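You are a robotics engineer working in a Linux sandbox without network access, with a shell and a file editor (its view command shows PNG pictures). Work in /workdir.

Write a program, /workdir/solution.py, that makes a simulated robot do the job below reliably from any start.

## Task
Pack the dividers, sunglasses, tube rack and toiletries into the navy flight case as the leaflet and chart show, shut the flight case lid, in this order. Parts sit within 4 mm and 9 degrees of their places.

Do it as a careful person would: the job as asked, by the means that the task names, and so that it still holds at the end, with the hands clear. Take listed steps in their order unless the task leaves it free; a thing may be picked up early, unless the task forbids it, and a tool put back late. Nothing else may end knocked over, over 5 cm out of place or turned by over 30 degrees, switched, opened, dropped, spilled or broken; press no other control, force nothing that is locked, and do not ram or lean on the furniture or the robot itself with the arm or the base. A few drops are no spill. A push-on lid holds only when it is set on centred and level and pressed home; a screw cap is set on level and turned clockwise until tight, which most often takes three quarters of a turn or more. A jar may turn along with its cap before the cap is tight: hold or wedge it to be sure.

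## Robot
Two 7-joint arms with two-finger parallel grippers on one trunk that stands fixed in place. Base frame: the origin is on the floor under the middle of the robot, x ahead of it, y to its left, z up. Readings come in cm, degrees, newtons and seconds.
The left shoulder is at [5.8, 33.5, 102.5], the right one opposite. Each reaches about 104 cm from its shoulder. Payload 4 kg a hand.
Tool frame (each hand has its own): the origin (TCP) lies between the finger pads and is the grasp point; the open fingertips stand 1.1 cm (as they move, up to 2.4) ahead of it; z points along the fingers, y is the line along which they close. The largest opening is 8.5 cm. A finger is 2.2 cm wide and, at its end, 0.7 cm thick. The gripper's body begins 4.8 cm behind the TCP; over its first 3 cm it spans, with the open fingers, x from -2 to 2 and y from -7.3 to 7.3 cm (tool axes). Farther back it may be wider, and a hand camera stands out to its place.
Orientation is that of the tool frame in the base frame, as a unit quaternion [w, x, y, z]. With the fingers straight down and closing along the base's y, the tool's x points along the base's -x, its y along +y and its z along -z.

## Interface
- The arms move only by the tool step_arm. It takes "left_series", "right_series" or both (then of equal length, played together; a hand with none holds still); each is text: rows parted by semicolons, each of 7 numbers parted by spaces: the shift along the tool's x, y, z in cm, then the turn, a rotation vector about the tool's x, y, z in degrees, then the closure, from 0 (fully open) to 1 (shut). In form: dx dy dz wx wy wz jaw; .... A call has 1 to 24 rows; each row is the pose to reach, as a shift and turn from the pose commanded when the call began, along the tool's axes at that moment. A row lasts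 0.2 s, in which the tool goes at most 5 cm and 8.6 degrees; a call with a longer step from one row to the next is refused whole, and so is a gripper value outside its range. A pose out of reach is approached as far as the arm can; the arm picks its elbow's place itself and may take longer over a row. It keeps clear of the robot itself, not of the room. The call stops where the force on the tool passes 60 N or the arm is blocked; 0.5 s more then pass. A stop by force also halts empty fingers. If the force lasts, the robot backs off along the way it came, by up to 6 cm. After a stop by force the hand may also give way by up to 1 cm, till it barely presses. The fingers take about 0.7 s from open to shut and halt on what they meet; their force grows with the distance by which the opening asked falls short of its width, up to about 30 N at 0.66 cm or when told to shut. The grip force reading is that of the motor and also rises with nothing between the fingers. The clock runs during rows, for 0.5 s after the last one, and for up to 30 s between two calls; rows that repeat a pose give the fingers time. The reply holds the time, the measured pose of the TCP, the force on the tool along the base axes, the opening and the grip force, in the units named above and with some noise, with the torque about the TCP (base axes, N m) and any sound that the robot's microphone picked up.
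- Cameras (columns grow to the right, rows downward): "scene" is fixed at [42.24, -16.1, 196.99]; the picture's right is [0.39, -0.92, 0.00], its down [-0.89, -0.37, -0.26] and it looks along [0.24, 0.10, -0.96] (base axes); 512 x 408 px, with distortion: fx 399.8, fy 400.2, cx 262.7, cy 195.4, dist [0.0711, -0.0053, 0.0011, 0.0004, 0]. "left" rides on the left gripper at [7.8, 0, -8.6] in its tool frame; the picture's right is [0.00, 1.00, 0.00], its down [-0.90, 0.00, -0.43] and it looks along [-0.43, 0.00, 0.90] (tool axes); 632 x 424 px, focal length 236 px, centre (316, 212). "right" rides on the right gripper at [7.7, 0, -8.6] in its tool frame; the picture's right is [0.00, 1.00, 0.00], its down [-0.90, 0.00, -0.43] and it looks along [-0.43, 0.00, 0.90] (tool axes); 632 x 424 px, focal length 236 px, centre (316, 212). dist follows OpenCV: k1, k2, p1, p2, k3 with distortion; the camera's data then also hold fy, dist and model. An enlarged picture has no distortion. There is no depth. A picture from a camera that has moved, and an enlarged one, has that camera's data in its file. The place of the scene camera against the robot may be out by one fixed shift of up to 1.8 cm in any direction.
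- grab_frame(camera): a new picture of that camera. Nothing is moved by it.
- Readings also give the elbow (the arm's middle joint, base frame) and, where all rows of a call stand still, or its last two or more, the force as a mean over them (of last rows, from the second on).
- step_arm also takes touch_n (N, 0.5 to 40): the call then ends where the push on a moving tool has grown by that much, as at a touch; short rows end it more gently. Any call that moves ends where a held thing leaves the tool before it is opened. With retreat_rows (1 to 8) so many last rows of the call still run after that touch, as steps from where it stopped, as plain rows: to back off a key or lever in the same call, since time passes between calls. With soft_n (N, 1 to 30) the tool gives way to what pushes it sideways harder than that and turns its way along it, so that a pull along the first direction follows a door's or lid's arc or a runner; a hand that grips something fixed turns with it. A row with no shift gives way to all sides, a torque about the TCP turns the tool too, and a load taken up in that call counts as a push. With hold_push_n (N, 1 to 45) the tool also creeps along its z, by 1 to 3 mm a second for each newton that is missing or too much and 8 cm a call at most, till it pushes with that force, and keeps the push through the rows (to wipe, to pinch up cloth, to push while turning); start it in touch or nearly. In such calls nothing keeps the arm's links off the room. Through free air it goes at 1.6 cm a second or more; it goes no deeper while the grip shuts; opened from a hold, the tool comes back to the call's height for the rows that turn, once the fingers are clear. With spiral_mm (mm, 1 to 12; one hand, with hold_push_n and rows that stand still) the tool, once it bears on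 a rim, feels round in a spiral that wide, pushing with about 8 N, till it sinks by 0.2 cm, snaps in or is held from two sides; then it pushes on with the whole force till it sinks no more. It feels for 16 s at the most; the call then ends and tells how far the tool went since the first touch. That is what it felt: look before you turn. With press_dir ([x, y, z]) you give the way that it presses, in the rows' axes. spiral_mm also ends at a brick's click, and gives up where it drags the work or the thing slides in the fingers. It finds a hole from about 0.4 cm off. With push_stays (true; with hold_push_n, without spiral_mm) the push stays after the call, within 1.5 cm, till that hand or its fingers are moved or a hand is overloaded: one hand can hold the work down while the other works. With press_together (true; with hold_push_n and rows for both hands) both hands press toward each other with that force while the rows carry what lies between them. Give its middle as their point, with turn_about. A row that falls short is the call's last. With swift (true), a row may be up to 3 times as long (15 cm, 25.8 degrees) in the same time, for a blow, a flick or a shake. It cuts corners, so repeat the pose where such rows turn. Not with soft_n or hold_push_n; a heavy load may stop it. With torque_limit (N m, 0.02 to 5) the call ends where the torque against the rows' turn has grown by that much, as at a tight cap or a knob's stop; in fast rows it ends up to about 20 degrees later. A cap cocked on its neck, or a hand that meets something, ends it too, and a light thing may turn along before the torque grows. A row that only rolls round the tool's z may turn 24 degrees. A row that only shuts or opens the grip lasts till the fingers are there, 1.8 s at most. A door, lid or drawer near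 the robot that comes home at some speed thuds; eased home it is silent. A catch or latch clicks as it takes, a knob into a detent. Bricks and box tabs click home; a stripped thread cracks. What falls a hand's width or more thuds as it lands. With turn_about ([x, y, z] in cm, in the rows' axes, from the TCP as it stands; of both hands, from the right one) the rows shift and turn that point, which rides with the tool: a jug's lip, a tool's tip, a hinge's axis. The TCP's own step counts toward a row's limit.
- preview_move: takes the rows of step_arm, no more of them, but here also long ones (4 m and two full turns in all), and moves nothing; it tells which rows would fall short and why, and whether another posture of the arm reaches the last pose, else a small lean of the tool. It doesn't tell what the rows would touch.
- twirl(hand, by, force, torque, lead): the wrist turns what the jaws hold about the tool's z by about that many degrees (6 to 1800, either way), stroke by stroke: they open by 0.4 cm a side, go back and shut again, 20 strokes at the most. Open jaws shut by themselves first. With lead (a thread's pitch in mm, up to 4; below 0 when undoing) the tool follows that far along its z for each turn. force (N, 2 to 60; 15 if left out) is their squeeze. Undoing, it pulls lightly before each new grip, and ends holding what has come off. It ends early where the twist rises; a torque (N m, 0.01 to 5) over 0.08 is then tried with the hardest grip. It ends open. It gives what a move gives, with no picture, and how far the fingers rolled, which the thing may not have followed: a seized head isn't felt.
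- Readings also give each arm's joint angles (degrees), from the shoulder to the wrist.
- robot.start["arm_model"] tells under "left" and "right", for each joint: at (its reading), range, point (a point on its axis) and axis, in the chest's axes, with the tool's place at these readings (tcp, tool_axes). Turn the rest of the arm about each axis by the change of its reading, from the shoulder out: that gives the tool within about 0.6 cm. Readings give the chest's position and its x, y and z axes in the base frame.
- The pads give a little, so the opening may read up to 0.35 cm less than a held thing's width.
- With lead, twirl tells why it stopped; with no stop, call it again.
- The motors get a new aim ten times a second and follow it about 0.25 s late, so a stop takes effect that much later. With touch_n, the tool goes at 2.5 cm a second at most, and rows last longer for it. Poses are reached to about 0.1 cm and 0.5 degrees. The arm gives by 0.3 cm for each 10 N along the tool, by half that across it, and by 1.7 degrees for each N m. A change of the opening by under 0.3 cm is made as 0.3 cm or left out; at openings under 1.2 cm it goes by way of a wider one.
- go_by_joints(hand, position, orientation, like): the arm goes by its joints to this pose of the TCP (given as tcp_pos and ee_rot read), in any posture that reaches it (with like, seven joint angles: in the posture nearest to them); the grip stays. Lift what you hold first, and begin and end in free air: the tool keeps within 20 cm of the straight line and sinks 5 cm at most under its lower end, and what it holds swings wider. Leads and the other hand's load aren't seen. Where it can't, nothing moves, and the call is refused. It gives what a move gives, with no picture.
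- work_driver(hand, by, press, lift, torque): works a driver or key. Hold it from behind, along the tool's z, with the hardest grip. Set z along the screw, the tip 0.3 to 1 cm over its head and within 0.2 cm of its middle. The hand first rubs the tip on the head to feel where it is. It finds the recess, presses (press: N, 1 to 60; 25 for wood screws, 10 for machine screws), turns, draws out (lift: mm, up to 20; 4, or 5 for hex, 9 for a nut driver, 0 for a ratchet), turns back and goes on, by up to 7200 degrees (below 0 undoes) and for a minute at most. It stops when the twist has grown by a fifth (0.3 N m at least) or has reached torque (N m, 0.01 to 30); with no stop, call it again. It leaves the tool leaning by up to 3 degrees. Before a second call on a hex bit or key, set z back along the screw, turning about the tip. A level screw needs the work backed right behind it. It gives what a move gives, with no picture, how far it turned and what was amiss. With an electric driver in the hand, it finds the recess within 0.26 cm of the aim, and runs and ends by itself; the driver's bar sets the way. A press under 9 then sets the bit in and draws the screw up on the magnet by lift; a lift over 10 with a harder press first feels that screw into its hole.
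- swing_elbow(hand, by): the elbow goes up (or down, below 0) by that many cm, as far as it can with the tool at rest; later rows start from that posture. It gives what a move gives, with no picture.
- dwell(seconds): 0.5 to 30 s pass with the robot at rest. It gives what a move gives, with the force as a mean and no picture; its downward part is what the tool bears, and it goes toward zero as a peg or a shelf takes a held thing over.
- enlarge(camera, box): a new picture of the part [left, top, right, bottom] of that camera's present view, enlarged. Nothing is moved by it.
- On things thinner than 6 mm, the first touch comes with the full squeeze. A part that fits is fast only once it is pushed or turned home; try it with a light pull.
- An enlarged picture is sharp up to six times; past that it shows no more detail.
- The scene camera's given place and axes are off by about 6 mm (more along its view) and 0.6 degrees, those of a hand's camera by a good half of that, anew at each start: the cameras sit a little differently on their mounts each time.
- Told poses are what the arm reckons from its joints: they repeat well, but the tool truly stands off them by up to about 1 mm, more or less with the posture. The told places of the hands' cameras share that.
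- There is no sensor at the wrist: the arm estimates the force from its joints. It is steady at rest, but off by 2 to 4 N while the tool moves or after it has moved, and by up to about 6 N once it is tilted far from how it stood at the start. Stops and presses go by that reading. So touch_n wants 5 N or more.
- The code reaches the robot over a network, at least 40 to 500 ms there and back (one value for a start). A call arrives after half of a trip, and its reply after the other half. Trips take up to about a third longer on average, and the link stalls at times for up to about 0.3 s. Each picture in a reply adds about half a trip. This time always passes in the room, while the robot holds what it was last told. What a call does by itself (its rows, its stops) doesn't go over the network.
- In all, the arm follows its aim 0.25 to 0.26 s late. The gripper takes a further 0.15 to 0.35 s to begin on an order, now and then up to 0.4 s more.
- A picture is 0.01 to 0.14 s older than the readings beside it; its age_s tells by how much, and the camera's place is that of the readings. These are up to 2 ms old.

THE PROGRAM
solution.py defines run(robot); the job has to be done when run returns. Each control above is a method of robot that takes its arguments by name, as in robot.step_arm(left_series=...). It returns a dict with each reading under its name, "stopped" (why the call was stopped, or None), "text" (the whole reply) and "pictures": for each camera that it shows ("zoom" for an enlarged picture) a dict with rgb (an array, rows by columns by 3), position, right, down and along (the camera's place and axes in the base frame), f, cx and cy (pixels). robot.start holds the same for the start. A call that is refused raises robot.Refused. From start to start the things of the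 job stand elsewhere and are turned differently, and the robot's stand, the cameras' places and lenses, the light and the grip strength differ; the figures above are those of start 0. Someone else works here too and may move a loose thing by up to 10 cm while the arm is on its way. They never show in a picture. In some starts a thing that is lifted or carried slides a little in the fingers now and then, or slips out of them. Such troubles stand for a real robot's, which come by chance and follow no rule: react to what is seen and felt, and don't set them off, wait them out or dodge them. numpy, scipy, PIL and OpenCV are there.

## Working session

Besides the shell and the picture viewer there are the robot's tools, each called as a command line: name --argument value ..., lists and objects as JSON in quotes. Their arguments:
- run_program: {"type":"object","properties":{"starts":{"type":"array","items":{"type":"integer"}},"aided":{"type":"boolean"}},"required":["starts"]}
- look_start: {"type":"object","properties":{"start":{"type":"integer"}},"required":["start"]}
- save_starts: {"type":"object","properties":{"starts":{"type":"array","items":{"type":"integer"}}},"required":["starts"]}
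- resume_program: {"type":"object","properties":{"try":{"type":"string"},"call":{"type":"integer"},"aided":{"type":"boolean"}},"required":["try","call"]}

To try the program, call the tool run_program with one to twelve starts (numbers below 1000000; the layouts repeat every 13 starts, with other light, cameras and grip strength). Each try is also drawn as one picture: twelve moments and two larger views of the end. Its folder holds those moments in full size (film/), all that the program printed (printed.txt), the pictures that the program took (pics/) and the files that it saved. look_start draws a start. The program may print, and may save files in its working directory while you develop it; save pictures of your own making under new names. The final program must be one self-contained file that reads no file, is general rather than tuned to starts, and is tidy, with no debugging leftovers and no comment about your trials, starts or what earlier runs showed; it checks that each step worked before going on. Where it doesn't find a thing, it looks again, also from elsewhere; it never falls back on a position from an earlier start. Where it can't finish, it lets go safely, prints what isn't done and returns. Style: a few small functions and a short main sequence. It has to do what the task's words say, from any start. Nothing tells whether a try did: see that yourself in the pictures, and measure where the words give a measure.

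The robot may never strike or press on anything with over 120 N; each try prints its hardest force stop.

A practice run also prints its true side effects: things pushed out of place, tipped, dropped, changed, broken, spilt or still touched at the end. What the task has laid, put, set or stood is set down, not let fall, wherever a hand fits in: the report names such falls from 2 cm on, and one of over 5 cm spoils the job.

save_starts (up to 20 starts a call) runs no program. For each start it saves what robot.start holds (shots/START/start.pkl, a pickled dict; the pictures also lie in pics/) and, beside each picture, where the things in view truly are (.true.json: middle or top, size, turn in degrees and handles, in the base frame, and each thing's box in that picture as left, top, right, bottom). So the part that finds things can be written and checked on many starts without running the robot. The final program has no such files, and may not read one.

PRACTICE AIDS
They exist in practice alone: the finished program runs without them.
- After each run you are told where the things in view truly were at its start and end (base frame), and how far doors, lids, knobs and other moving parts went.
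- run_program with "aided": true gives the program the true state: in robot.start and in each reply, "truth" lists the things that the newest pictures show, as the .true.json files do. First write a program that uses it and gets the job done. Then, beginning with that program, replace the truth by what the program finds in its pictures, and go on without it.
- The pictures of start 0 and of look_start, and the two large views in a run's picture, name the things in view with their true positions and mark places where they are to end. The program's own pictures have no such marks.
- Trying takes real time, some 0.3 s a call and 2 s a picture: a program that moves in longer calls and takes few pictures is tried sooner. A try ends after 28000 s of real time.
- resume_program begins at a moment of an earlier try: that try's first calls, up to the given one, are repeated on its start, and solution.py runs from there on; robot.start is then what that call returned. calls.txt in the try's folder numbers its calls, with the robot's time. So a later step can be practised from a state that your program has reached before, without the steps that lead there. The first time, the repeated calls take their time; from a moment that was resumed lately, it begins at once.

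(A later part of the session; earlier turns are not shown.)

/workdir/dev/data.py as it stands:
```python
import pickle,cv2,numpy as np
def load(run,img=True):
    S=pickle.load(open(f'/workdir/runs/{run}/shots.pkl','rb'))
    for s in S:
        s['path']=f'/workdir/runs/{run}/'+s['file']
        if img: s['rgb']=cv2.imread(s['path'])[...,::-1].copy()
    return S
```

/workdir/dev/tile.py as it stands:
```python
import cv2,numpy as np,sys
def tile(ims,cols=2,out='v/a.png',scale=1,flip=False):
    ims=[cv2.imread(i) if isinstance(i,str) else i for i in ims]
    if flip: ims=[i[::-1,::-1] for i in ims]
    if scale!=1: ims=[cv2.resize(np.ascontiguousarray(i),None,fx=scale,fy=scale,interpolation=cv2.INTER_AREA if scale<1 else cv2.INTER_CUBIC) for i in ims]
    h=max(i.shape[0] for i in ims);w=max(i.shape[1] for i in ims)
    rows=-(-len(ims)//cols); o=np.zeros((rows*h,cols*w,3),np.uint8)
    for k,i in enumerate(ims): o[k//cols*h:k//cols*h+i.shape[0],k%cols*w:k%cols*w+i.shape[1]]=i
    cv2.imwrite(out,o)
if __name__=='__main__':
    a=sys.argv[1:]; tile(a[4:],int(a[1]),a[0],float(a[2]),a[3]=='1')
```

run_program --starts '[13,2,3,4,5,6,7,8,9,23,11,12]'

```text
start 13: the program ran to its end; ended at 75 s after 53 calls; force stops 0; side effects: none; picture: runs/010_start13/film.png
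truly, at the start (base frame, cm): tan divider middle [56.1, 32.3, 76.1], turned -92.0 degrees; tan divider middle [50.3, 33.3, 75.5], turned 104.0 degrees; tan divider middle [66.5, 32.0, 76.1], turned -92.0 degrees; folded white sunglasses middle [53.3, 14.0, 76.5], turned -100.0 degrees; folded green sunglasses middle [71.6, 31.9, 77.1], turned -92.0 degrees; folded yellow sunglasses middle [83.5, 36.2, 76.9], turned 163.0 degrees; cream tube rack middle [77.6, -18.8, 76.0], turned -95.0 degrees; sun cream tube middle [53.9, -35.3, 78.4], turned 4.0 degrees; night cream tube middle [56.6, -19.8, 78.1], turned 118.0 degrees; foot cream tube middle [93.1, -36.1, 78.4], turned -179.0 degrees; face wash tube middle [89.1, -31.1, 78.1], turned 69.0 degrees; hand gel bottle middle [61.6, -36.4, 77.7], turned 165.0 degrees; perfume roller middle [60.9, -30.3, 77.6], turned 24.0 degrees; lip balm stick middle [65.3, -17.7, 77.2], turned -99.0 degrees; eye drop bottle middle [70.4, -29.3, 77.0], turned -74.0 degrees; mint tin middle [62.7, -45.9, 75.3], turned -16.0 degrees
truly, at the end (base frame, cm): tan divider middle [56.1, 32.3, 76.1], turned -92.0 degrees; tan divider middle [50.3, 33.3, 75.5], turned 104.0 degrees; tan divider middle [66.5, 32.0, 76.1], turned -92.0 degrees; folded white sunglasses middle [53.3, 14.0, 76.5], turned -100.0 degrees; folded green sunglasses middle [71.6, 31.9, 77.1], turned -92.0 degrees; folded yellow sunglasses middle [83.5, 36.2, 76.9], turned 163.0 degrees; cream tube rack middle [77.6, -18.8, 76.0], turned -95.0 degrees; sun cream tube middle [53.9, -35.3, 78.4], turned 4.0 degrees; night cream tube middle [56.6, -19.8, 78.1], turned 118.0 degrees; foot cream tube middle [93.1, -36.1, 78.4], turned -179.0 degrees; face wash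 tube middle [89.1, -31.1, 78.1], turned 69.0 degrees; hand gel bottle middle [61.6, -36.4, 77.7], turned 165.0 degrees; perfume roller middle [60.9, -30.3, 77.6], turned 24.0 degrees; lip balm stick middle [65.3, -17.7, 77.2], turned -99.0 degrees; eye drop bottle middle [70.4, -29.3, 77.0], turned -74.0 degrees; mint tin middle [62.7, -45.9, 75.3], turned -16.0 degrees
real 33

start 2: the program ran to its end; ended at 76 s after 54 calls; force stops 0; side effects: none; picture: runs/010_start2/film.png
truly, at the start (base frame, cm): tan divider middle [60.5, 41.4, 76.1], turned -90.0 degrees; tan divider middle [65.7, 41.4, 76.1], turned -90.0 degrees; tan divider middle [55.8, 44.1, 75.5], turned -94.0 degrees; folded white sunglasses middle [71.6, 45.4, 77.1], turned -95.0 degrees; folded green sunglasses middle [76.1, 41.4, 77.1], turned -90.0 degrees; folded yellow sunglasses middle [90.1, 38.9, 76.9], turned 132.0 degrees; cream tube rack middle [78.0, -7.2, 76.0], turned -90.0 degrees; sun cream tube middle [74.6, -25.3, 78.4], turned -78.0 degrees; night cream tube middle [71.3, -35.6, 78.1], turned 1.0 degrees; foot cream tube middle [91.3, -10.3, 78.4], turned 43.0 degrees; face wash tube middle [66.1, -20.1, 78.1], turned 16.0 degrees; hand gel bottle middle [85.3, -25.0, 77.7], turned 52.0 degrees; perfume roller middle [64.6, -4.4, 77.6], turned -162.0 degrees; lip balm stick middle [58.2, -3.0, 77.2], turned -30.0 degrees; eye drop bottle middle [59.0, 20.6, 77.0], turned 159.0 degrees; mint tin middle [58.7, -9.6, 75.3], turned -33.0 degrees
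truly, at the end (base frame, cm): tan divider middle [60.5, 41.4, 76.1], turned -90.0 degrees; tan divider middle [65.7, 41.4, 76.1], turned -90.0 degrees; tan divider middle [55.8, 44.1, 75.5], turned -94.0 degrees; folded white sunglasses middle [71.6, 45.4, 77.1], turned -95.0 degrees; folded green sunglasses middle [76.1, 41.4, 77.1], turned -90.0 degrees; folded yellow sunglasses middle [90.1, 38.9, 76.9], turned 132.0 degrees; cream tube rack middle [78.0, -7.2, 76.0], turned -90.0 degrees; sun cream tube middle [74.6, -25.3, 78.4], turned -78.0 degrees; night cream tube middle [71.3, -35.6, 78.1], turned 1.0 degrees; foot cream tube middle [91.3, -10.3, 78.4], turned 43.0 degrees; face wash tube middle [66.1, -20.1, 78.1], turned 16.0 degrees; hand gel bottle middle [85.3, -25.0, 77.7], turned 52.0 degrees; perfume roller middle [64.6, -4.4, 77.6], turned -162.0 degrees; lip balm stick middle [58.2, -3.0, 77.2], turned -30.0 degrees; eye drop bottle middle [59.0, 20.6, 77.0], turned 159.0 degrees; mint tin middle [58.7, -9.6, 75.3], turned -33.0 degrees
real 35

start 3: the program ran to its end; ended at 65 s after 54 calls; force stops 0; side effects: none; picture: runs/010_start3/film.png
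truly, at the start (base frame, cm): tan divider middle [49.1, 22.8, 75.5], turned -90.0 degrees; tan divider middle [59.8, 29.7, 76.1], turned -92.0 degrees; tan divider middle [65.0, 29.5, 76.1], turned -92.0 degrees; folded white sunglasses middle [75.4, 29.1, 77.1], turned -92.0 degrees; folded green sunglasses middle [70.2, 29.3, 77.1], turned -92.0 degrees; folded yellow sunglasses middle [85.2, 26.4, 75.7], turned -86.0 degrees; sun cream tube middle [59.6, -30.0, 78.4], turned 112.0 degrees; night cream tube middle [58.4, -38.8, 78.1], turned 80.0 degrees; foot cream tube middle [78.6, -36.8, 78.4], turned -23.0 degrees; face wash tube middle [52.2, -35.2, 78.1], turned -19.0 degrees; hand gel bottle middle [63.1, -35.9, 77.7], turned -175.0 degrees; perfume roller middle [65.7, -29.8, 77.6], turned 74.0 degrees; lip balm stick middle [78.6, -28.9, 77.2], turned -60.0 degrees; eye drop bottle middle [53.9, -26.2, 77.0], turned 72.0 degrees; mint tin middle [75.3, -17.9, 75.3], turned -32.0 degrees; earplug pot middle [53.7, -12.5, 75.5], turned 60.0 degrees
truly, at the end (base frame, cm): tan divider middle [49.1, 22.8, 75.5], turned -90.0 degrees; tan divider middle [59.8, 29.7, 76.1], turned -92.0 degrees; tan divider middle [65.0, 29.5, 76.1], turned -92.0 degrees; folded white sunglasses middle [75.4, 29.1, 77.1], turned -92.0 degrees; folded green sunglasses middle [70.2, 29.3, 77.1], turned -92.0 degrees; folded yellow sunglasses middle [85.2, 26.4, 75.7], turned -86.0 degrees; cream tube rack middle [94.6, -3.2, 76.0], turned 51.0 degrees; sun cream tube middle [59.6, -30.0, 78.4], turned 112.0 degrees; night cream tube middle [58.4, -38.8, 78.1], turned 80.0 degrees; foot cream tube middle [78.6, -36.8, 78.4], turned -23.0 degrees; face wash tube middle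 [52.2, -35.2, 78.1], turned -19.0 degrees; hand gel bottle middle [63.1, -35.9, 77.7], turned -175.0 degrees; perfume roller middle [65.7, -29.8, 77.6], turned 74.0 degrees; lip balm stick middle [78.6, -28.9, 77.2], turned -60.0 degrees; eye drop bottle middle [53.9, -26.2, 77.0], turned 72.0 degrees; mint tin middle [75.3, -17.9, 75.3], turned -32.0 degrees
real 32

start 4: the program ran to its end; ended at 74 s after 54 calls; force stops 0; side effects: none; picture: runs/010_start4/film.png
truly, at the start (base frame, cm): tan divider middle [50.9, 26.8, 75.9], turned -103.0 degrees; tan divider middle [91.0, 37.1, 75.5], turned 99.0 degrees; tan divider middle [65.2, 34.7, 76.1], turned -87.0 degrees; folded white sunglasses middle [75.6, 35.2, 77.1], turned -87.0 degrees; folded green sunglasses middle [70.4, 34.9, 77.1], turned -87.0 degrees; folded yellow sunglasses middle [87.4, 31.0, 75.0], turned -80.0 degrees; cream tube rack middle [73.6, -11.0, 76.0], turned -84.0 degrees; sun cream tube middle [49.8, -32.7, 78.4], turned 61.0 degrees; night cream tube middle [74.2, -21.4, 78.1], turned -9.0 degrees; foot cream tube middle [55.2, -8.0, 78.4], turned -91.0 degrees; face wash tube middle [70.5, -33.9, 78.1], turned 1.0 degrees; hand gel bottle middle [52.9, 4.9, 77.7], turned -69.0 degrees; perfume roller middle [56.8, -15.6, 77.6], turned 90.0 degrees; lip balm stick middle [63.2, -42.0, 77.2], turned -1.0 degrees; eye drop bottle middle [78.4, -29.6, 77.0], turned 123.0 degrees; mint tin middle [56.8, -32.0, 75.3], turned -101.0 degrees
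truly, at the end (base frame, cm): tan divider middle [50.9, 26.8, 75.9], turned -103.0 degrees; tan divider middle [91.0, 37.1, 75.5], turned 99.0 degrees; tan divider middle [65.2, 34.7, 76.1], turned -87.0 degrees; folded white sunglasses middle [75.6, 35.2, 77.1], turned -87.0 degrees; folded green sunglasses middle [70.4, 34.9, 77.1], turned -87.0 degrees; folded yellow sunglasses middle [87.4, 31.0, 75.0], turned -80.0 degrees; cream tube rack middle [73.6, -11.0, 76.0], turned -84.0 degrees; sun cream tube middle [49.8, -32.7, 78.4], turned 61.0 degrees; night cream tube middle [74.2, -21.4, 78.1], turned -9.0 degrees; foot cream tube middle [55.2, -8.0, 78.4], turned -91.0 degrees; face wash tube middle [70.5, -33.9, 78.1], turned 1.0 degrees; hand gel bottle middle [52.9, 4.9, 77.7], turned -69.0 degrees; perfume roller middle [56.8, -15.6, 77.6], turned 90.0 degrees; lip balm stick middle [63.2, -42.0, 77.2], turned -1.0 degrees; eye drop bottle middle [78.4, -29.6, 77.0], turned 123.0 degrees; mint tin middle [56.8, -32.0, 75.3], turned -101.0 degrees
real 34

start 5: the program ran to its end; ended at 68 s after 54 calls; force stops 0; side effects: none; picture: runs/010_start5/film.png
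truly, at the start (base frame, cm): tan divider middle [56.6, 30.6, 76.1], turned -88.0 degrees; tan divider middle [64.2, 29.9, 76.1], turned -90.0 degrees; tan divider middle [49.8, 40.2, 75.5], turned -99.0 degrees; folded white sunglasses middle [77.3, 31.2, 77.1], turned -88.0 degrees; folded green sunglasses middle [70.0, 45.9, 76.5], turned -22.0 degrees; folded yellow sunglasses middle [84.0, 35.3, 77.1], turned 89.0 degrees; cream tube rack middle [73.0, -17.2, 76.0], turned -90.0 degrees; sun cream tube middle [56.2, -14.4, 78.4], turned 12.0 degrees; night cream tube middle [68.5, -39.3, 78.1], turned 100.0 degrees; foot cream tube middle [77.5, -25.5, 78.4], turned -14.0 degrees; face wash tube middle [63.6, -32.6, 78.1], turned -46.0 degrees; hand gel bottle middle [76.5, -30.8, 77.7], turned -149.0 degrees; perfume roller middle [90.0, -17.2, 77.6], turned -55.0 degrees; lip balm stick middle [76.2, -39.9, 77.2], turned -82.0 degrees; eye drop bottle middle [86.3, -28.9, 77.0], turned 6.0 degrees; mint tin middle [59.8, -25.2, 75.3], turned -179.0 degrees
truly, at the end (base frame, cm): tan divider middle [56.6, 30.6, 76.1], turned -88.0 degrees; tan divider middle [64.2, 29.9, 76.1], turned -90.0 degrees; tan divider middle [49.8, 40.2, 75.5], turned -99.0 degrees; folded white sunglasses middle [77.3, 31.2, 77.1], turned -88.0 degrees; folded green sunglasses middle [70.0, 45.9, 76.5], turned -22.0 degrees; folded yellow sunglasses middle [84.0, 35.3, 77.1], turned 89.0 degrees; cream tube rack middle [73.0, -17.2, 76.0], turned -90.0 degrees; sun cream tube middle [56.2, -14.4, 78.4], turned 12.0 degrees; night cream tube middle [68.5, -39.3, 78.1], turned 100.0 degrees; foot cream tube middle [77.5, -25.5, 78.4], turned -14.0 degrees; face wash tube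 middle [63.6, -32.6, 78.1], turned -46.0 degrees; hand gel bottle middle [76.5, -30.8, 77.7], turned -149.0 degrees; perfume roller middle [90.0, -17.2, 77.6], turned -55.0 degrees; lip balm stick middle [76.2, -39.9, 77.2], turned -82.0 degrees; eye drop bottle middle [86.3, -28.9, 77.0], turned 6.0 degrees; mint tin middle [59.8, -25.2, 75.3], turned -179.0 degrees
real 33

start 6: the program ran to its end; ended at 84 s after 54 calls; force stops 0; side effects: none; picture: runs/010_start6/film.png
truly, at the start (base frame, cm): tan divider middle [54.5, 11.0, 75.5], turned -85.0 degrees; tan divider middle [53.2, 43.7, 75.5], turned 51.0 degrees; tan divider middle [65.9, 33.2, 76.1], turned -98.0 degrees; folded white sunglasses middle [76.2, 31.8, 77.1], turned -98.0 degrees; folded green sunglasses middle [72.6, 31.8, 77.1], turned -98.0 degrees; folded yellow sunglasses middle [85.5, 35.9, 76.9], turned -59.0 degrees; cream tube rack middle [71.0, -17.7, 76.0], turned -90.0 degrees; sun cream tube middle [61.1, -34.9, 78.4], turned 51.0 degrees; night cream tube middle [52.5, -3.7, 78.1], turned 58.0 degrees; foot cream tube middle [83.7, -18.1, 78.4], turned -77.0 degrees; face wash tube middle [82.4, -38.5, 78.1], turned -58.0 degrees; hand gel bottle middle [69.8, -41.2, 77.7], turned -85.0 degrees; perfume roller middle [70.6, -28.3, 77.6], turned 115.0 degrees; lip balm stick middle [66.5, -34.6, 77.2], turned -36.0 degrees; eye drop bottle middle [90.3, -45.2, 77.0], turned 61.0 degrees; mint tin middle [56.7, -22.5, 75.3], turned -131.0 degrees
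truly, at the end (base frame, cm): tan divider middle [54.5, 11.0, 75.5], turned -85.0 degrees; tan divider middle [53.2, 43.7, 75.5], turned 51.0 degrees; tan divider middle [65.9, 33.2, 76.1], turned -98.0 degrees; folded white sunglasses middle [76.2, 31.8, 77.1], turned -98.0 degrees; folded green sunglasses middle [72.6, 31.8, 77.1], turned -98.0 degrees; folded yellow sunglasses middle [85.5, 35.9, 76.9], turned -59.0 degrees; cream tube rack middle [71.0, -17.7, 76.0], turned -90.0 degrees; sun cream tube middle [61.1, -34.9, 78.4], turned 51.0 degrees; night cream tube middle [52.5, -3.7, 78.1], turned 58.0 degrees; foot cream tube middle [83.7, -18.1, 78.4], turned -77.0 degrees; face wash tube middle [82.4, -38.5, 78.1], turned -58.0 degrees; hand gel bottle middle [69.8, -41.2, 77.7], turned -85.0 degrees; perfume roller middle [70.6, -28.3, 77.6], turned 115.0 degrees; lip balm stick middle [66.5, -34.6, 77.2], turned -36.0 degrees; eye drop bottle middle [90.3, -45.2, 77.0], turned 61.0 degrees; mint tin middle [56.7, -22.5, 75.3], turned -131.0 degrees
real 36

start 7: the program ran to its end; ended at 74 s after 53 calls; force stops 0; side effects: none; picture: runs/010_start7/film.png
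truly, at the start (base frame, cm): tan divider middle [52.0, 37.7, 76.0], turned 59.0 degrees; tan divider middle [71.3, 23.4, 75.5], turned -180.0 degrees; tan divider middle [65.8, 35.1, 76.1], turned -87.0 degrees; folded white sunglasses middle [76.1, 35.7, 77.1], turned -87.0 degrees; folded green sunglasses middle [70.9, 35.4, 77.1], turned -87.0 degrees; folded yellow sunglasses middle [87.7, 40.7, 75.4], turned 59.0 degrees; cream tube rack middle [71.1, -15.6, 76.0], turned -87.0 degrees; sun cream tube middle [68.4, -46.4, 78.4], turned -135.0 degrees; night cream tube middle [67.7, -27.2, 78.1], turned 162.0 degrees; foot cream tube middle [69.5, -35.1, 78.4], turned 133.0 degrees; face wash tube middle [83.8, -24.8, 78.1], turned 16.0 degrees; hand gel bottle middle [60.6, -26.6, 77.7], turned -23.0 degrees; perfume roller middle [58.6, -33.1, 77.6], turned 83.0 degrees; lip balm stick middle [74.8, -37.2, 77.2], turned 18.0 degrees; eye drop bottle middle [55.1, -25.5, 77.0], turned -110.0 degrees; mint tin middle [55.4, -16.6, 75.3], turned 61.0 degrees
truly, at the end (base frame, cm): tan divider middle [52.0, 37.7, 76.0], turned 59.0 degrees; tan divider middle [71.3, 23.4, 75.5], turned -180.0 degrees; tan divider middle [65.8, 35.1, 76.1], turned -87.0 degrees; folded white sunglasses middle [76.1, 35.7, 77.1], turned -87.0 degrees; folded green sunglasses middle [70.9, 35.4, 77.1], turned -87.0 degrees; folded yellow sunglasses middle [87.7, 40.7, 75.4], turned 59.0 degrees; cream tube rack middle [71.1, -15.6, 76.0], turned -87.0 degrees; sun cream tube middle [68.4, -46.4, 78.4], turned -135.0 degrees; night cream tube middle [67.7, -27.2, 78.1], turned 162.0 degrees; foot cream tube middle [69.5, -35.1, 78.4], turned 133.0 degrees; face wash tube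 middle [83.8, -24.8, 78.1], turned 16.0 degrees; hand gel bottle middle [60.6, -26.6, 77.7], turned -23.0 degrees; perfume roller middle [58.6, -33.1, 77.6], turned 83.0 degrees; lip balm stick middle [74.8, -37.2, 77.2], turned 18.0 degrees; eye drop bottle middle [55.1, -25.5, 77.0], turned -110.0 degrees; mint tin middle [55.4, -16.6, 75.3], turned 61.0 degrees
real 34

start 8: the program ran to its end; ended at 64 s after 53 calls; force stops 0; side effects: none; picture: runs/010_start8/film.png
truly, at the start (base frame, cm): tan divider middle [53.9, 28.3, 76.1], turned -91.0 degrees; tan divider middle [59.1, 28.2, 76.1], turned -91.0 degrees; tan divider middle [57.6, 16.9, 75.5], turned 3.0 degrees; folded white sunglasses middle [87.0, 24.6, 76.5], turned -111.0 degrees; folded green sunglasses middle [69.4, 28.0, 77.1], turned -91.0 degrees; folded yellow sunglasses middle [76.4, 33.5, 77.1], turned -92.0 degrees; cream tube rack middle [73.9, -21.3, 76.0], turned -92.0 degrees; sun cream tube middle [61.5, -41.9, 78.4], turned -147.0 degrees; night cream tube middle [70.5, -44.4, 78.1], turned -61.0 degrees; foot cream tube middle [86.7, -30.8, 78.4], turned -78.0 degrees; face wash tube middle [71.7, -52.1, 78.1], turned 85.0 degrees; hand gel bottle middle [52.1, -15.5, 77.7], turned -25.0 degrees; perfume roller middle [85.5, -38.3, 77.6], turned 157.0 degrees; lip balm stick middle [64.0, -48.8, 77.2], turned 114.0 degrees; eye drop bottle middle [53.9, -5.9, 77.0], turned -117.0 degrees; mint tin middle [56.6, -28.1, 75.3], turned -98.0 degrees
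truly, at the end (base frame, cm): tan divider middle [53.9, 28.3, 76.1], turned -91.0 degrees; tan divider middle [59.1, 28.2, 76.1], turned -91.0 degrees; tan divider middle [57.6, 16.9, 75.5], turned 3.0 degrees; folded white sunglasses middle [87.0, 24.6, 76.5], turned -111.0 degrees; folded green sunglasses middle [69.4, 28.0, 77.1], turned -91.0 degrees; folded yellow sunglasses middle [76.4, 33.5, 77.1], turned -92.0 degrees; cream tube rack middle [73.9, -21.3, 76.0], turned -92.0 degrees; sun cream tube middle [61.5, -41.9, 78.4], turned -147.0 degrees; night cream tube middle [70.5, -44.4, 78.1], turned -61.0 degrees; foot cream tube middle [86.7, -30.8, 78.4], turned -78.0 degrees; face wash tube middle [71.7, -52.1, 78.1], turned 85.0 degrees; hand gel bottle middle [52.1, -15.5, 77.7], turned -25.0 degrees; perfume roller middle [85.5, -38.3, 77.6], turned 157.0 degrees; lip balm stick middle [64.0, -48.8, 77.2], turned 114.0 degrees; eye drop bottle middle [53.9, -5.9, 77.0], turned -117.0 degrees; mint tin middle [56.6, -28.1, 75.3], turned -98.0 degrees
real 32

start 9: the program ran to its end; ended at 64 s after 54 calls; force stops 0; side effects: none; picture: runs/010_start9/film.png
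truly, at the start (base frame, cm): tan divider middle [55.0, 32.0, 76.1], turned -90.0 degrees; tan divider middle [60.1, 39.6, 76.1], turned 90.0 degrees; tan divider middle [51.1, 28.4, 75.5], turned -93.0 degrees; folded white sunglasses middle [76.2, 27.2, 77.1], turned -83.0 degrees; folded green sunglasses middle [73.1, 41.6, 76.8], turned 133.0 degrees; folded yellow sunglasses middle [88.7, 25.8, 76.5], turned -95.0 degrees; cream tube rack middle [71.5, -18.5, 76.0], turned 99.0 degrees; sun cream tube middle [54.0, -13.7, 78.4], turned 126.0 degrees; night cream tube middle [69.5, -28.6, 78.1], turned 82.0 degrees; foot cream tube middle [68.8, -34.6, 78.4], turned 107.0 degrees; face wash tube middle [73.9, -35.3, 78.1], turned 122.0 degrees; hand gel bottle middle [83.6, -39.2, 77.7], turned -4.0 degrees; perfume roller middle [64.6, -40.7, 77.6], turned -2.0 degrees; lip balm stick middle [90.3, -17.4, 77.2], turned 0.0 degrees; eye drop bottle middle [52.8, -41.6, 77.0], turned -69.0 degrees; mint tin middle [54.5, -24.5, 75.3], turned -105.0 degrees
truly, at the end (base frame, cm): tan divider middle [55.0, 32.0, 76.1], turned -90.0 degrees; tan divider middle [60.1, 39.6, 76.1], turned 90.0 degrees; tan divider middle [51.1, 28.4, 75.5], turned -93.0 degrees; folded white sunglasses middle [76.2, 27.2, 77.1], turned -83.0 degrees; folded green sunglasses middle [73.1, 41.6, 76.8], turned 133.0 degrees; folded yellow sunglasses middle [88.7, 25.8, 76.5], turned -95.0 degrees; cream tube rack middle [71.5, -18.5, 76.0], turned 99.0 degrees; sun cream tube middle [54.0, -13.7, 78.4], turned 126.0 degrees; night cream tube middle [69.5, -28.6, 78.1], turned 82.0 degrees; foot cream tube middle [68.8, -34.6, 78.4], turned 107.0 degrees; face wash tube middle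 [73.9, -35.3, 78.1], turned 122.0 degrees; hand gel bottle middle [83.6, -39.2, 77.7], turned -4.0 degrees; perfume roller middle [64.6, -40.7, 77.6], turned -2.0 degrees; lip balm stick middle [90.3, -17.4, 77.2], turned 0.0 degrees; eye drop bottle middle [52.8, -41.6, 77.0], turned -69.0 degrees; mint tin middle [54.5, -24.5, 75.3], turned -105.0 degrees
real 33

start 23: the program ran to its end; ended at 75 s after 53 calls; force stops 0; side effects: none; picture: runs/010_start23/film.png
truly, at the start (base frame, cm): tan divider middle [52.1, 30.5, 76.1], turned 61.0 degrees; tan divider middle [60.2, 27.0, 76.1], turned -90.0 degrees; tan divider middle [54.8, 8.8, 75.5], turned 90.0 degrees; folded white sunglasses middle [71.8, 41.3, 76.5], turned -12.0 degrees; folded green sunglasses middle [70.3, 24.4, 77.1], turned 95.0 degrees; folded yellow sunglasses middle [89.9, 22.1, 76.5], turned 55.0 degrees; cream tube rack middle [73.7, -24.6, 76.0], turned -90.0 degrees; sun cream tube middle [68.4, -42.3, 78.4], turned 26.0 degrees; night cream tube middle [55.9, -32.3, 78.1], turned 52.0 degrees; foot cream tube middle [66.4, -48.8, 78.4], turned -140.0 degrees; face wash tube middle [84.6, -40.0, 78.1], turned -136.0 degrees; hand gel bottle middle [85.5, -47.2, 77.7], turned -166.0 degrees; perfume roller middle [72.3, -50.3, 77.6], turned 46.0 degrees; lip balm stick middle [94.2, -8.6, 77.2], turned 136.0 degrees; eye drop bottle middle [58.9, -27.0, 77.0], turned -164.0 degrees; mint tin middle [75.4, -36.7, 75.3], turned -5.0 degrees
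truly, at the end (base frame, cm): tan divider middle [52.1, 30.5, 76.1], turned 61.0 degrees; tan divider middle [60.2, 27.0, 76.1], turned -90.0 degrees; tan divider middle [54.8, 8.8, 75.5], turned 90.0 degrees; folded white sunglasses middle [71.8, 41.3, 76.5], turned -12.0 degrees; folded green sunglasses middle [70.3, 24.4, 77.1], turned 95.0 degrees; folded yellow sunglasses middle [89.9, 22.1, 76.5], turned 55.0 degrees; cream tube rack middle [73.7, -24.6, 76.0], turned -90.0 degrees; sun cream tube middle [68.4, -42.3, 78.4], turned 26.0 degrees; night cream tube middle [55.9, -32.3, 78.1], turned 52.0 degrees; foot cream tube middle [66.4, -48.8, 78.4], turned -140.0 degrees; face wash tube middle [84.6, -40.0, 78.1], turned -136.0 degrees; hand gel bottle middle [85.5, -47.2, 77.7], turned -166.0 degrees; perfume roller middle [72.3, -50.3, 77.6], turned 46.0 degrees; lip balm stick middle [94.2, -8.6, 77.2], turned 136.0 degrees; eye drop bottle middle [58.9, -27.0, 77.0], turned -164.0 degrees; mint tin middle [75.4, -36.7, 75.3], turned -5.0 degrees
real 33

start 11: the program ran to its end; ended at 67 s after 54 calls; force stops 0; side effects: none; picture: runs/010_start11/film.png
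truly, at the start (base frame, cm): tan divider middle [56.0, 41.0, 76.1], turned -91.0 degrees; tan divider middle [51.0, 41.6, 75.5], turned 96.0 degrees; tan divider middle [66.4, 40.9, 76.1], turned -91.0 degrees; folded white sunglasses middle [76.8, 40.8, 77.1], turned -91.0 degrees; folded green sunglasses middle [72.1, 43.3, 77.1], turned -97.0 degrees; folded yellow sunglasses middle [82.0, 40.7, 77.1], turned -91.0 degrees; cream tube rack middle [82.1, -13.3, 76.0], turned 92.0 degrees; sun cream tube middle [83.9, -25.3, 78.4], turned 52.0 degrees; night cream tube middle [71.1, -34.9, 78.1], turned -83.0 degrees; foot cream tube middle [77.3, -33.8, 78.4], turned -63.0 degrees; face wash tube middle [55.4, -20.3, 78.1], turned -133.0 degrees; hand gel bottle middle [64.4, -12.7, 77.7], turned 171.0 degrees; perfume roller middle [66.3, -22.9, 77.6], turned 28.0 degrees; lip balm stick middle [71.7, -28.9, 77.2], turned 137.0 degrees; eye drop bottle middle [66.0, -28.4, 77.0], turned 104.0 degrees; mint tin middle [52.9, -8.8, 75.3], turned 78.0 degrees
truly, at the end (base frame, cm): tan divider middle [56.0, 41.0, 76.1], turned -91.0 degrees; tan divider middle [51.0, 41.6, 75.5], turned 96.0 degrees; tan divider middle [66.4, 40.9, 76.1], turned -91.0 degrees; folded white sunglasses middle [76.8, 40.8, 77.1], turned -91.0 degrees; folded green sunglasses middle [72.1, 43.3, 77.1], turned -97.0 degrees; folded yellow sunglasses middle [82.0, 40.7, 77.1], turned -91.0 degrees; cream tube rack middle [82.1, -13.3, 76.0], turned 92.0 degrees; sun cream tube middle [83.9, -25.3, 78.4], turned 52.0 degrees; night cream tube middle [71.1, -34.9, 78.1], turned -83.0 degrees; foot cream tube middle [77.3, -33.8, 78.4], turned -63.0 degrees; face wash tube middle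 [55.4, -20.3, 78.1], turned -133.0 degrees; hand gel bottle middle [64.4, -12.7, 77.7], turned 171.0 degrees; perfume roller middle [66.3, -22.9, 77.6], turned 28.0 degrees; lip balm stick middle [71.7, -28.9, 77.2], turned 137.0 degrees; eye drop bottle middle [66.0, -28.4, 77.0], turned 104.0 degrees; mint tin middle [52.9, -8.8, 75.3], turned 78.0 degrees
real 33

start 12: the program ran to its end; ended at 68 s after 54 calls; force stops 0; side effects: none; picture: runs/010_start12/film.png
truly, at the start (base frame, cm): tan divider middle [55.3, 20.3, 76.1], turned -79.0 degrees; tan divider middle [60.4, 21.3, 76.1], turned -79.0 degrees; tan divider middle [66.2, 18.7, 76.1], turned 101.0 degrees; folded white sunglasses middle [75.7, 24.3, 77.1], turned -79.0 degrees; folded green sunglasses middle [73.2, 18.8, 77.1], turned -77.0 degrees; folded yellow sunglasses middle [87.6, 27.6, 75.4], turned 61.0 degrees; cream tube rack middle [72.8, -28.6, 76.0], turned -88.0 degrees; sun cream tube middle [62.9, -51.0, 78.4], turned 60.0 degrees; night cream tube middle [53.1, -27.4, 78.1], turned 179.0 degrees; foot cream tube middle [76.8, -52.3, 78.4], turned -153.0 degrees; face wash tube middle [92.2, -18.3, 78.1], turned -57.0 degrees; hand gel bottle middle [50.5, -37.7, 77.7], turned -3.0 degrees; perfume roller middle [58.6, -28.8, 77.6], turned -167.0 degrees; lip balm stick middle [64.9, -38.8, 77.2], turned 40.0 degrees; eye drop bottle middle [63.8, -45.0, 77.0], turned 175.0 degrees; mint tin middle [77.1, -42.4, 75.3], turned -55.0 degrees
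truly, at the end (base frame, cm): tan divider middle [55.3, 20.3, 76.1], turned -79.0 degrees; tan divider middle [60.4, 21.3, 76.1], turned -79.0 degrees; tan divider middle [66.2, 18.7, 76.1], turned 101.0 degrees; folded white sunglasses middle [75.7, 24.3, 77.1], turned -79.0 degrees; folded green sunglasses middle [73.2, 18.8, 77.1], turned -77.0 degrees; folded yellow sunglasses middle [87.6, 27.6, 75.4], turned 61.0 degrees; cream tube rack middle [72.8, -28.6, 76.0], turned -88.0 degrees; sun cream tube middle [62.9, -51.0, 78.4], turned 60.0 degrees; night cream tube middle [53.1, -27.4, 78.1], turned 179.0 degrees; foot cream tube middle [76.8, -52.3, 78.4], turned -153.0 degrees; face wash tube middle [92.2, -18.3, 78.1], turned -57.0 degrees; hand gel bottle middle [50.5, -37.7, 77.7], turned -3.0 degrees; perfume roller middle [58.6, -28.8, 77.6], turned -167.0 degrees; lip balm stick middle [64.9, -38.8, 77.2], turned 40.0 degrees; eye drop bottle middle [63.8, -45.0, 77.0], turned 175.0 degrees; mint tin middle [77.1, -42.4, 75.3], turned -55.0 degrees
real 33
```

```bash
ls /workdir/runs /workdir/runs/010*
```

```text
/workdir/runs:
002_start10
003_start10
004_start10
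005_start10
006_start10
007_start10
008_start0
009_start1
010_start11
010_start12
010_start13
010_start2
010_start23
010_start3
010_start4
010_start5
010_start6
010_start7
010_start8
010_start9

/workdir/runs/010_start11:
calls.txt
film
film.png
pics
printed.txt
s000.png
s001.png
s002.png
s003.png
s004.png
s005.png
s006.png
s007.png
s008.png
s009.png
s010.png
s011.png
s012.png
s013.png
s014.png
s015.png
s016.png
s017.png
s018.png
s019.png
s020.png
s021.png
s022.png
s023.png
s024.png
s025.png
s026.png
s027.png
s028.png
s029.png
s030.png
s031.png
shots.pkl
solution.py

/workdir/runs/010_start12:
calls.txt
film
film.png
pics
printed.txt
s000.png
s001.png
s002.png
s003.png
s004.png
s005.png
s006.png
s007.png
s008.png
s009.png
s010.png
s011.png
s012.png
s013.png
s014.png
s015.png
s016.png
s017.png
s018.png
s019.png
s020.png
s021.png
s022.png
s023.png
s024.png
s025.png
s026.png
s027.png
s028.png
s029.png
s030.png
s031.png
shots.pkl
solution.py

/workdir/runs/010_start13:
calls.txt
film
film.png
pics
printed.txt
s000.png
s001.png
s002.png
s003.png
s004.png
s005.png
s006.png
s007.png
s008.png
s009.png
s010.png
s011.png
s012.png
s013.png
s014.png
s015.png
s016.png
s017.png
s018.png
s019.png
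s020.png
s021.png
s022.png
s023.png
s024.png
s025.png
s026.png
s027.png
s028.png
s029.png
s030.png
s031.png
shots.pkl
solution.py

/workdir/runs/010_start2:
calls.txt
film
film.png
pics
printed.txt
s000.png
s001.png
s002.png
s003.png
s004.png
s005.png
s006.png
s007.png
s008.png
s009.png
s010.png
s011.png
s012.png
s013.png
s014.png
s015.png
s016.png
s017.png
s018.png
s019.png
s020.png
s021.png
s022.png
s023.png
s024.png
s025.png
s026.png
s027.png
s028.png
s029.png
s030.png
s031.png
shots.pkl
solution.py

/workdir/runs/010_start23:
calls.txt
film
film.png
pics
printed.txt
s000.png
s001.png
s002.png
s003.png
s004.png
s005.png
s006.png
s007.png
s008.png
s009.png
s010.png
s011.png
s012.png
s013.png
s014.png
s015.png
s016.png
s017.png
s018.png
s019.png
s020.png
s021.png
s022.png
s023.png
s024.png
s025.png
s026.png
s027.png
s028.png
s029.png
s030.png
s031.png
shots.pkl
solution.py

/workdir/runs/010_start3:
calls.txt
film
film.png
pics
printed.txt
s000.png
s001.png
s002.png
s003.png
s004.png
s005.png
s006.png
s007.png
s008.png
s009.png
s010.png
s011.png
s012.png
s013.png
s014.png
s015.png
s016.png
s017.png
s018.png
s019.png
s020.png
s021.png
s022.png
s023.png
s024.png
s025.png
s026.png
s027.png
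s028.png
s029.png
s030.png
s031.png
shots.pkl
solution.py

/workdir/runs/010_start4:
calls.txt
film
film.png
pics
printed.txt
s000.png
s001.png
s002.png
s003.png
s004.png
s005.png
s006.png
s007.png
s008.png
s009.png
s010.png
s011.png
s012.png
s013.png
s014.png
s015.png
s016.png
s017.png
s018.png
s019.png
s020.png
s021.png
s022.png
s023.png
s024.png
s025.png
s026.png
s027.png
s028.png
s029.png
s030.png
s031.png
shots.pkl
solution.py

/workdir/runs/010_start5:
calls.txt
film
film.png
pics
printed.txt
s000.png
s001.png
s002.png
s003.png
s004.png
s005.png
s006.png
s007.png
s008.png
s009.png
s010.png
s011.png
s012.png
s013.png
s014.png
s015.png
s016.png
s017.png
s018.png
s019.png
s020.png
s021.png
s022.png
s023.png
s024.png
s025.png
s026.png
s027.png
s028.png
s029.png
s030.png
s031.png
shots.pkl
solution.py

/workdir/runs/010_start6:
calls.txt
film
film.png
pics
printed.txt
s000.png
s001.png
s002.png
s003.png
s004.png
s005.png
s006.png
s007.png
s008.png
s009.png
s010.png
s011.png
s012.png
s013.png
s014.png
s015.png
s016.png
s017.png
s018.png
s019.png
s020.png
s021.png
s022.png
s023.png
s024.png
s025.png
s026.png
s027.png
s028.png
s029.png
s030.png
s031.png
shots.pkl
solution.py

/workdir/runs/010_start7:
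calls.txt
film
film.png
pics
printed.txt
s000.png
s001.png
s002.png
s003.png
s004.png
s005.png
s006.png
s007.png
s008.png
s009.png
s010.png
s011.png
s012.png
s013.png
s014.png
s015.png
s016.png
s017.png
s018.png
s019.png
s020.png
s021.png
s022.png
s023.png
s024.png
s025.png
s026.png
s027.png
s028.png
s029.png
s030.png
s031.png
shots.pkl
solution.py

/workdir/runs/010_start8:
calls.txt
film
film.png
pics
printed.txt
s000.png
s001.png
s002.png
s003.png
s004.png
s005.png
s006.png
s007.png
s008.png
s009.png
s010.png
s011.png
s012.png
s013.png
s014.png
s015.png
s016.png
s017.png
s018.png
s019.png
s020.png
s021.png
s022.png
s023.png
s024.png
s025.png
s026.png
s027.png
s028.png
s029.png
s030.png
s031.png
shots.pkl
solution.py

/workdir/runs/010_start9:
calls.txt
film
film.png
pics
printed.txt
s000.png
s001.png
s002.png
s003.png
s004.png
s005.png
s006.png
s007.png
s008.png
s009.png
s010.png
s011.png
s012.png
s013.png
s014.png
s015.png
s016.png
s017.png
s018.png
s019.png
s020.png
s021.png
s022.png
s023.png
s024.png
s025.png
s026.png
s027.png
s028.png
s029.png
s030.png
s031.png
shots.pkl
solution.py
```

```bash
cd /workdir/dev; python -c "
from data import *
from tile import tile
S=load('010_start3'); T=load('010_start23')
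tile([S[i]['path'] for i in (8,24,25)]+[T[i]['path'] for i in (8,24,25)],3,'../v/a.png',.9)
"
```

```text
(no output)
```

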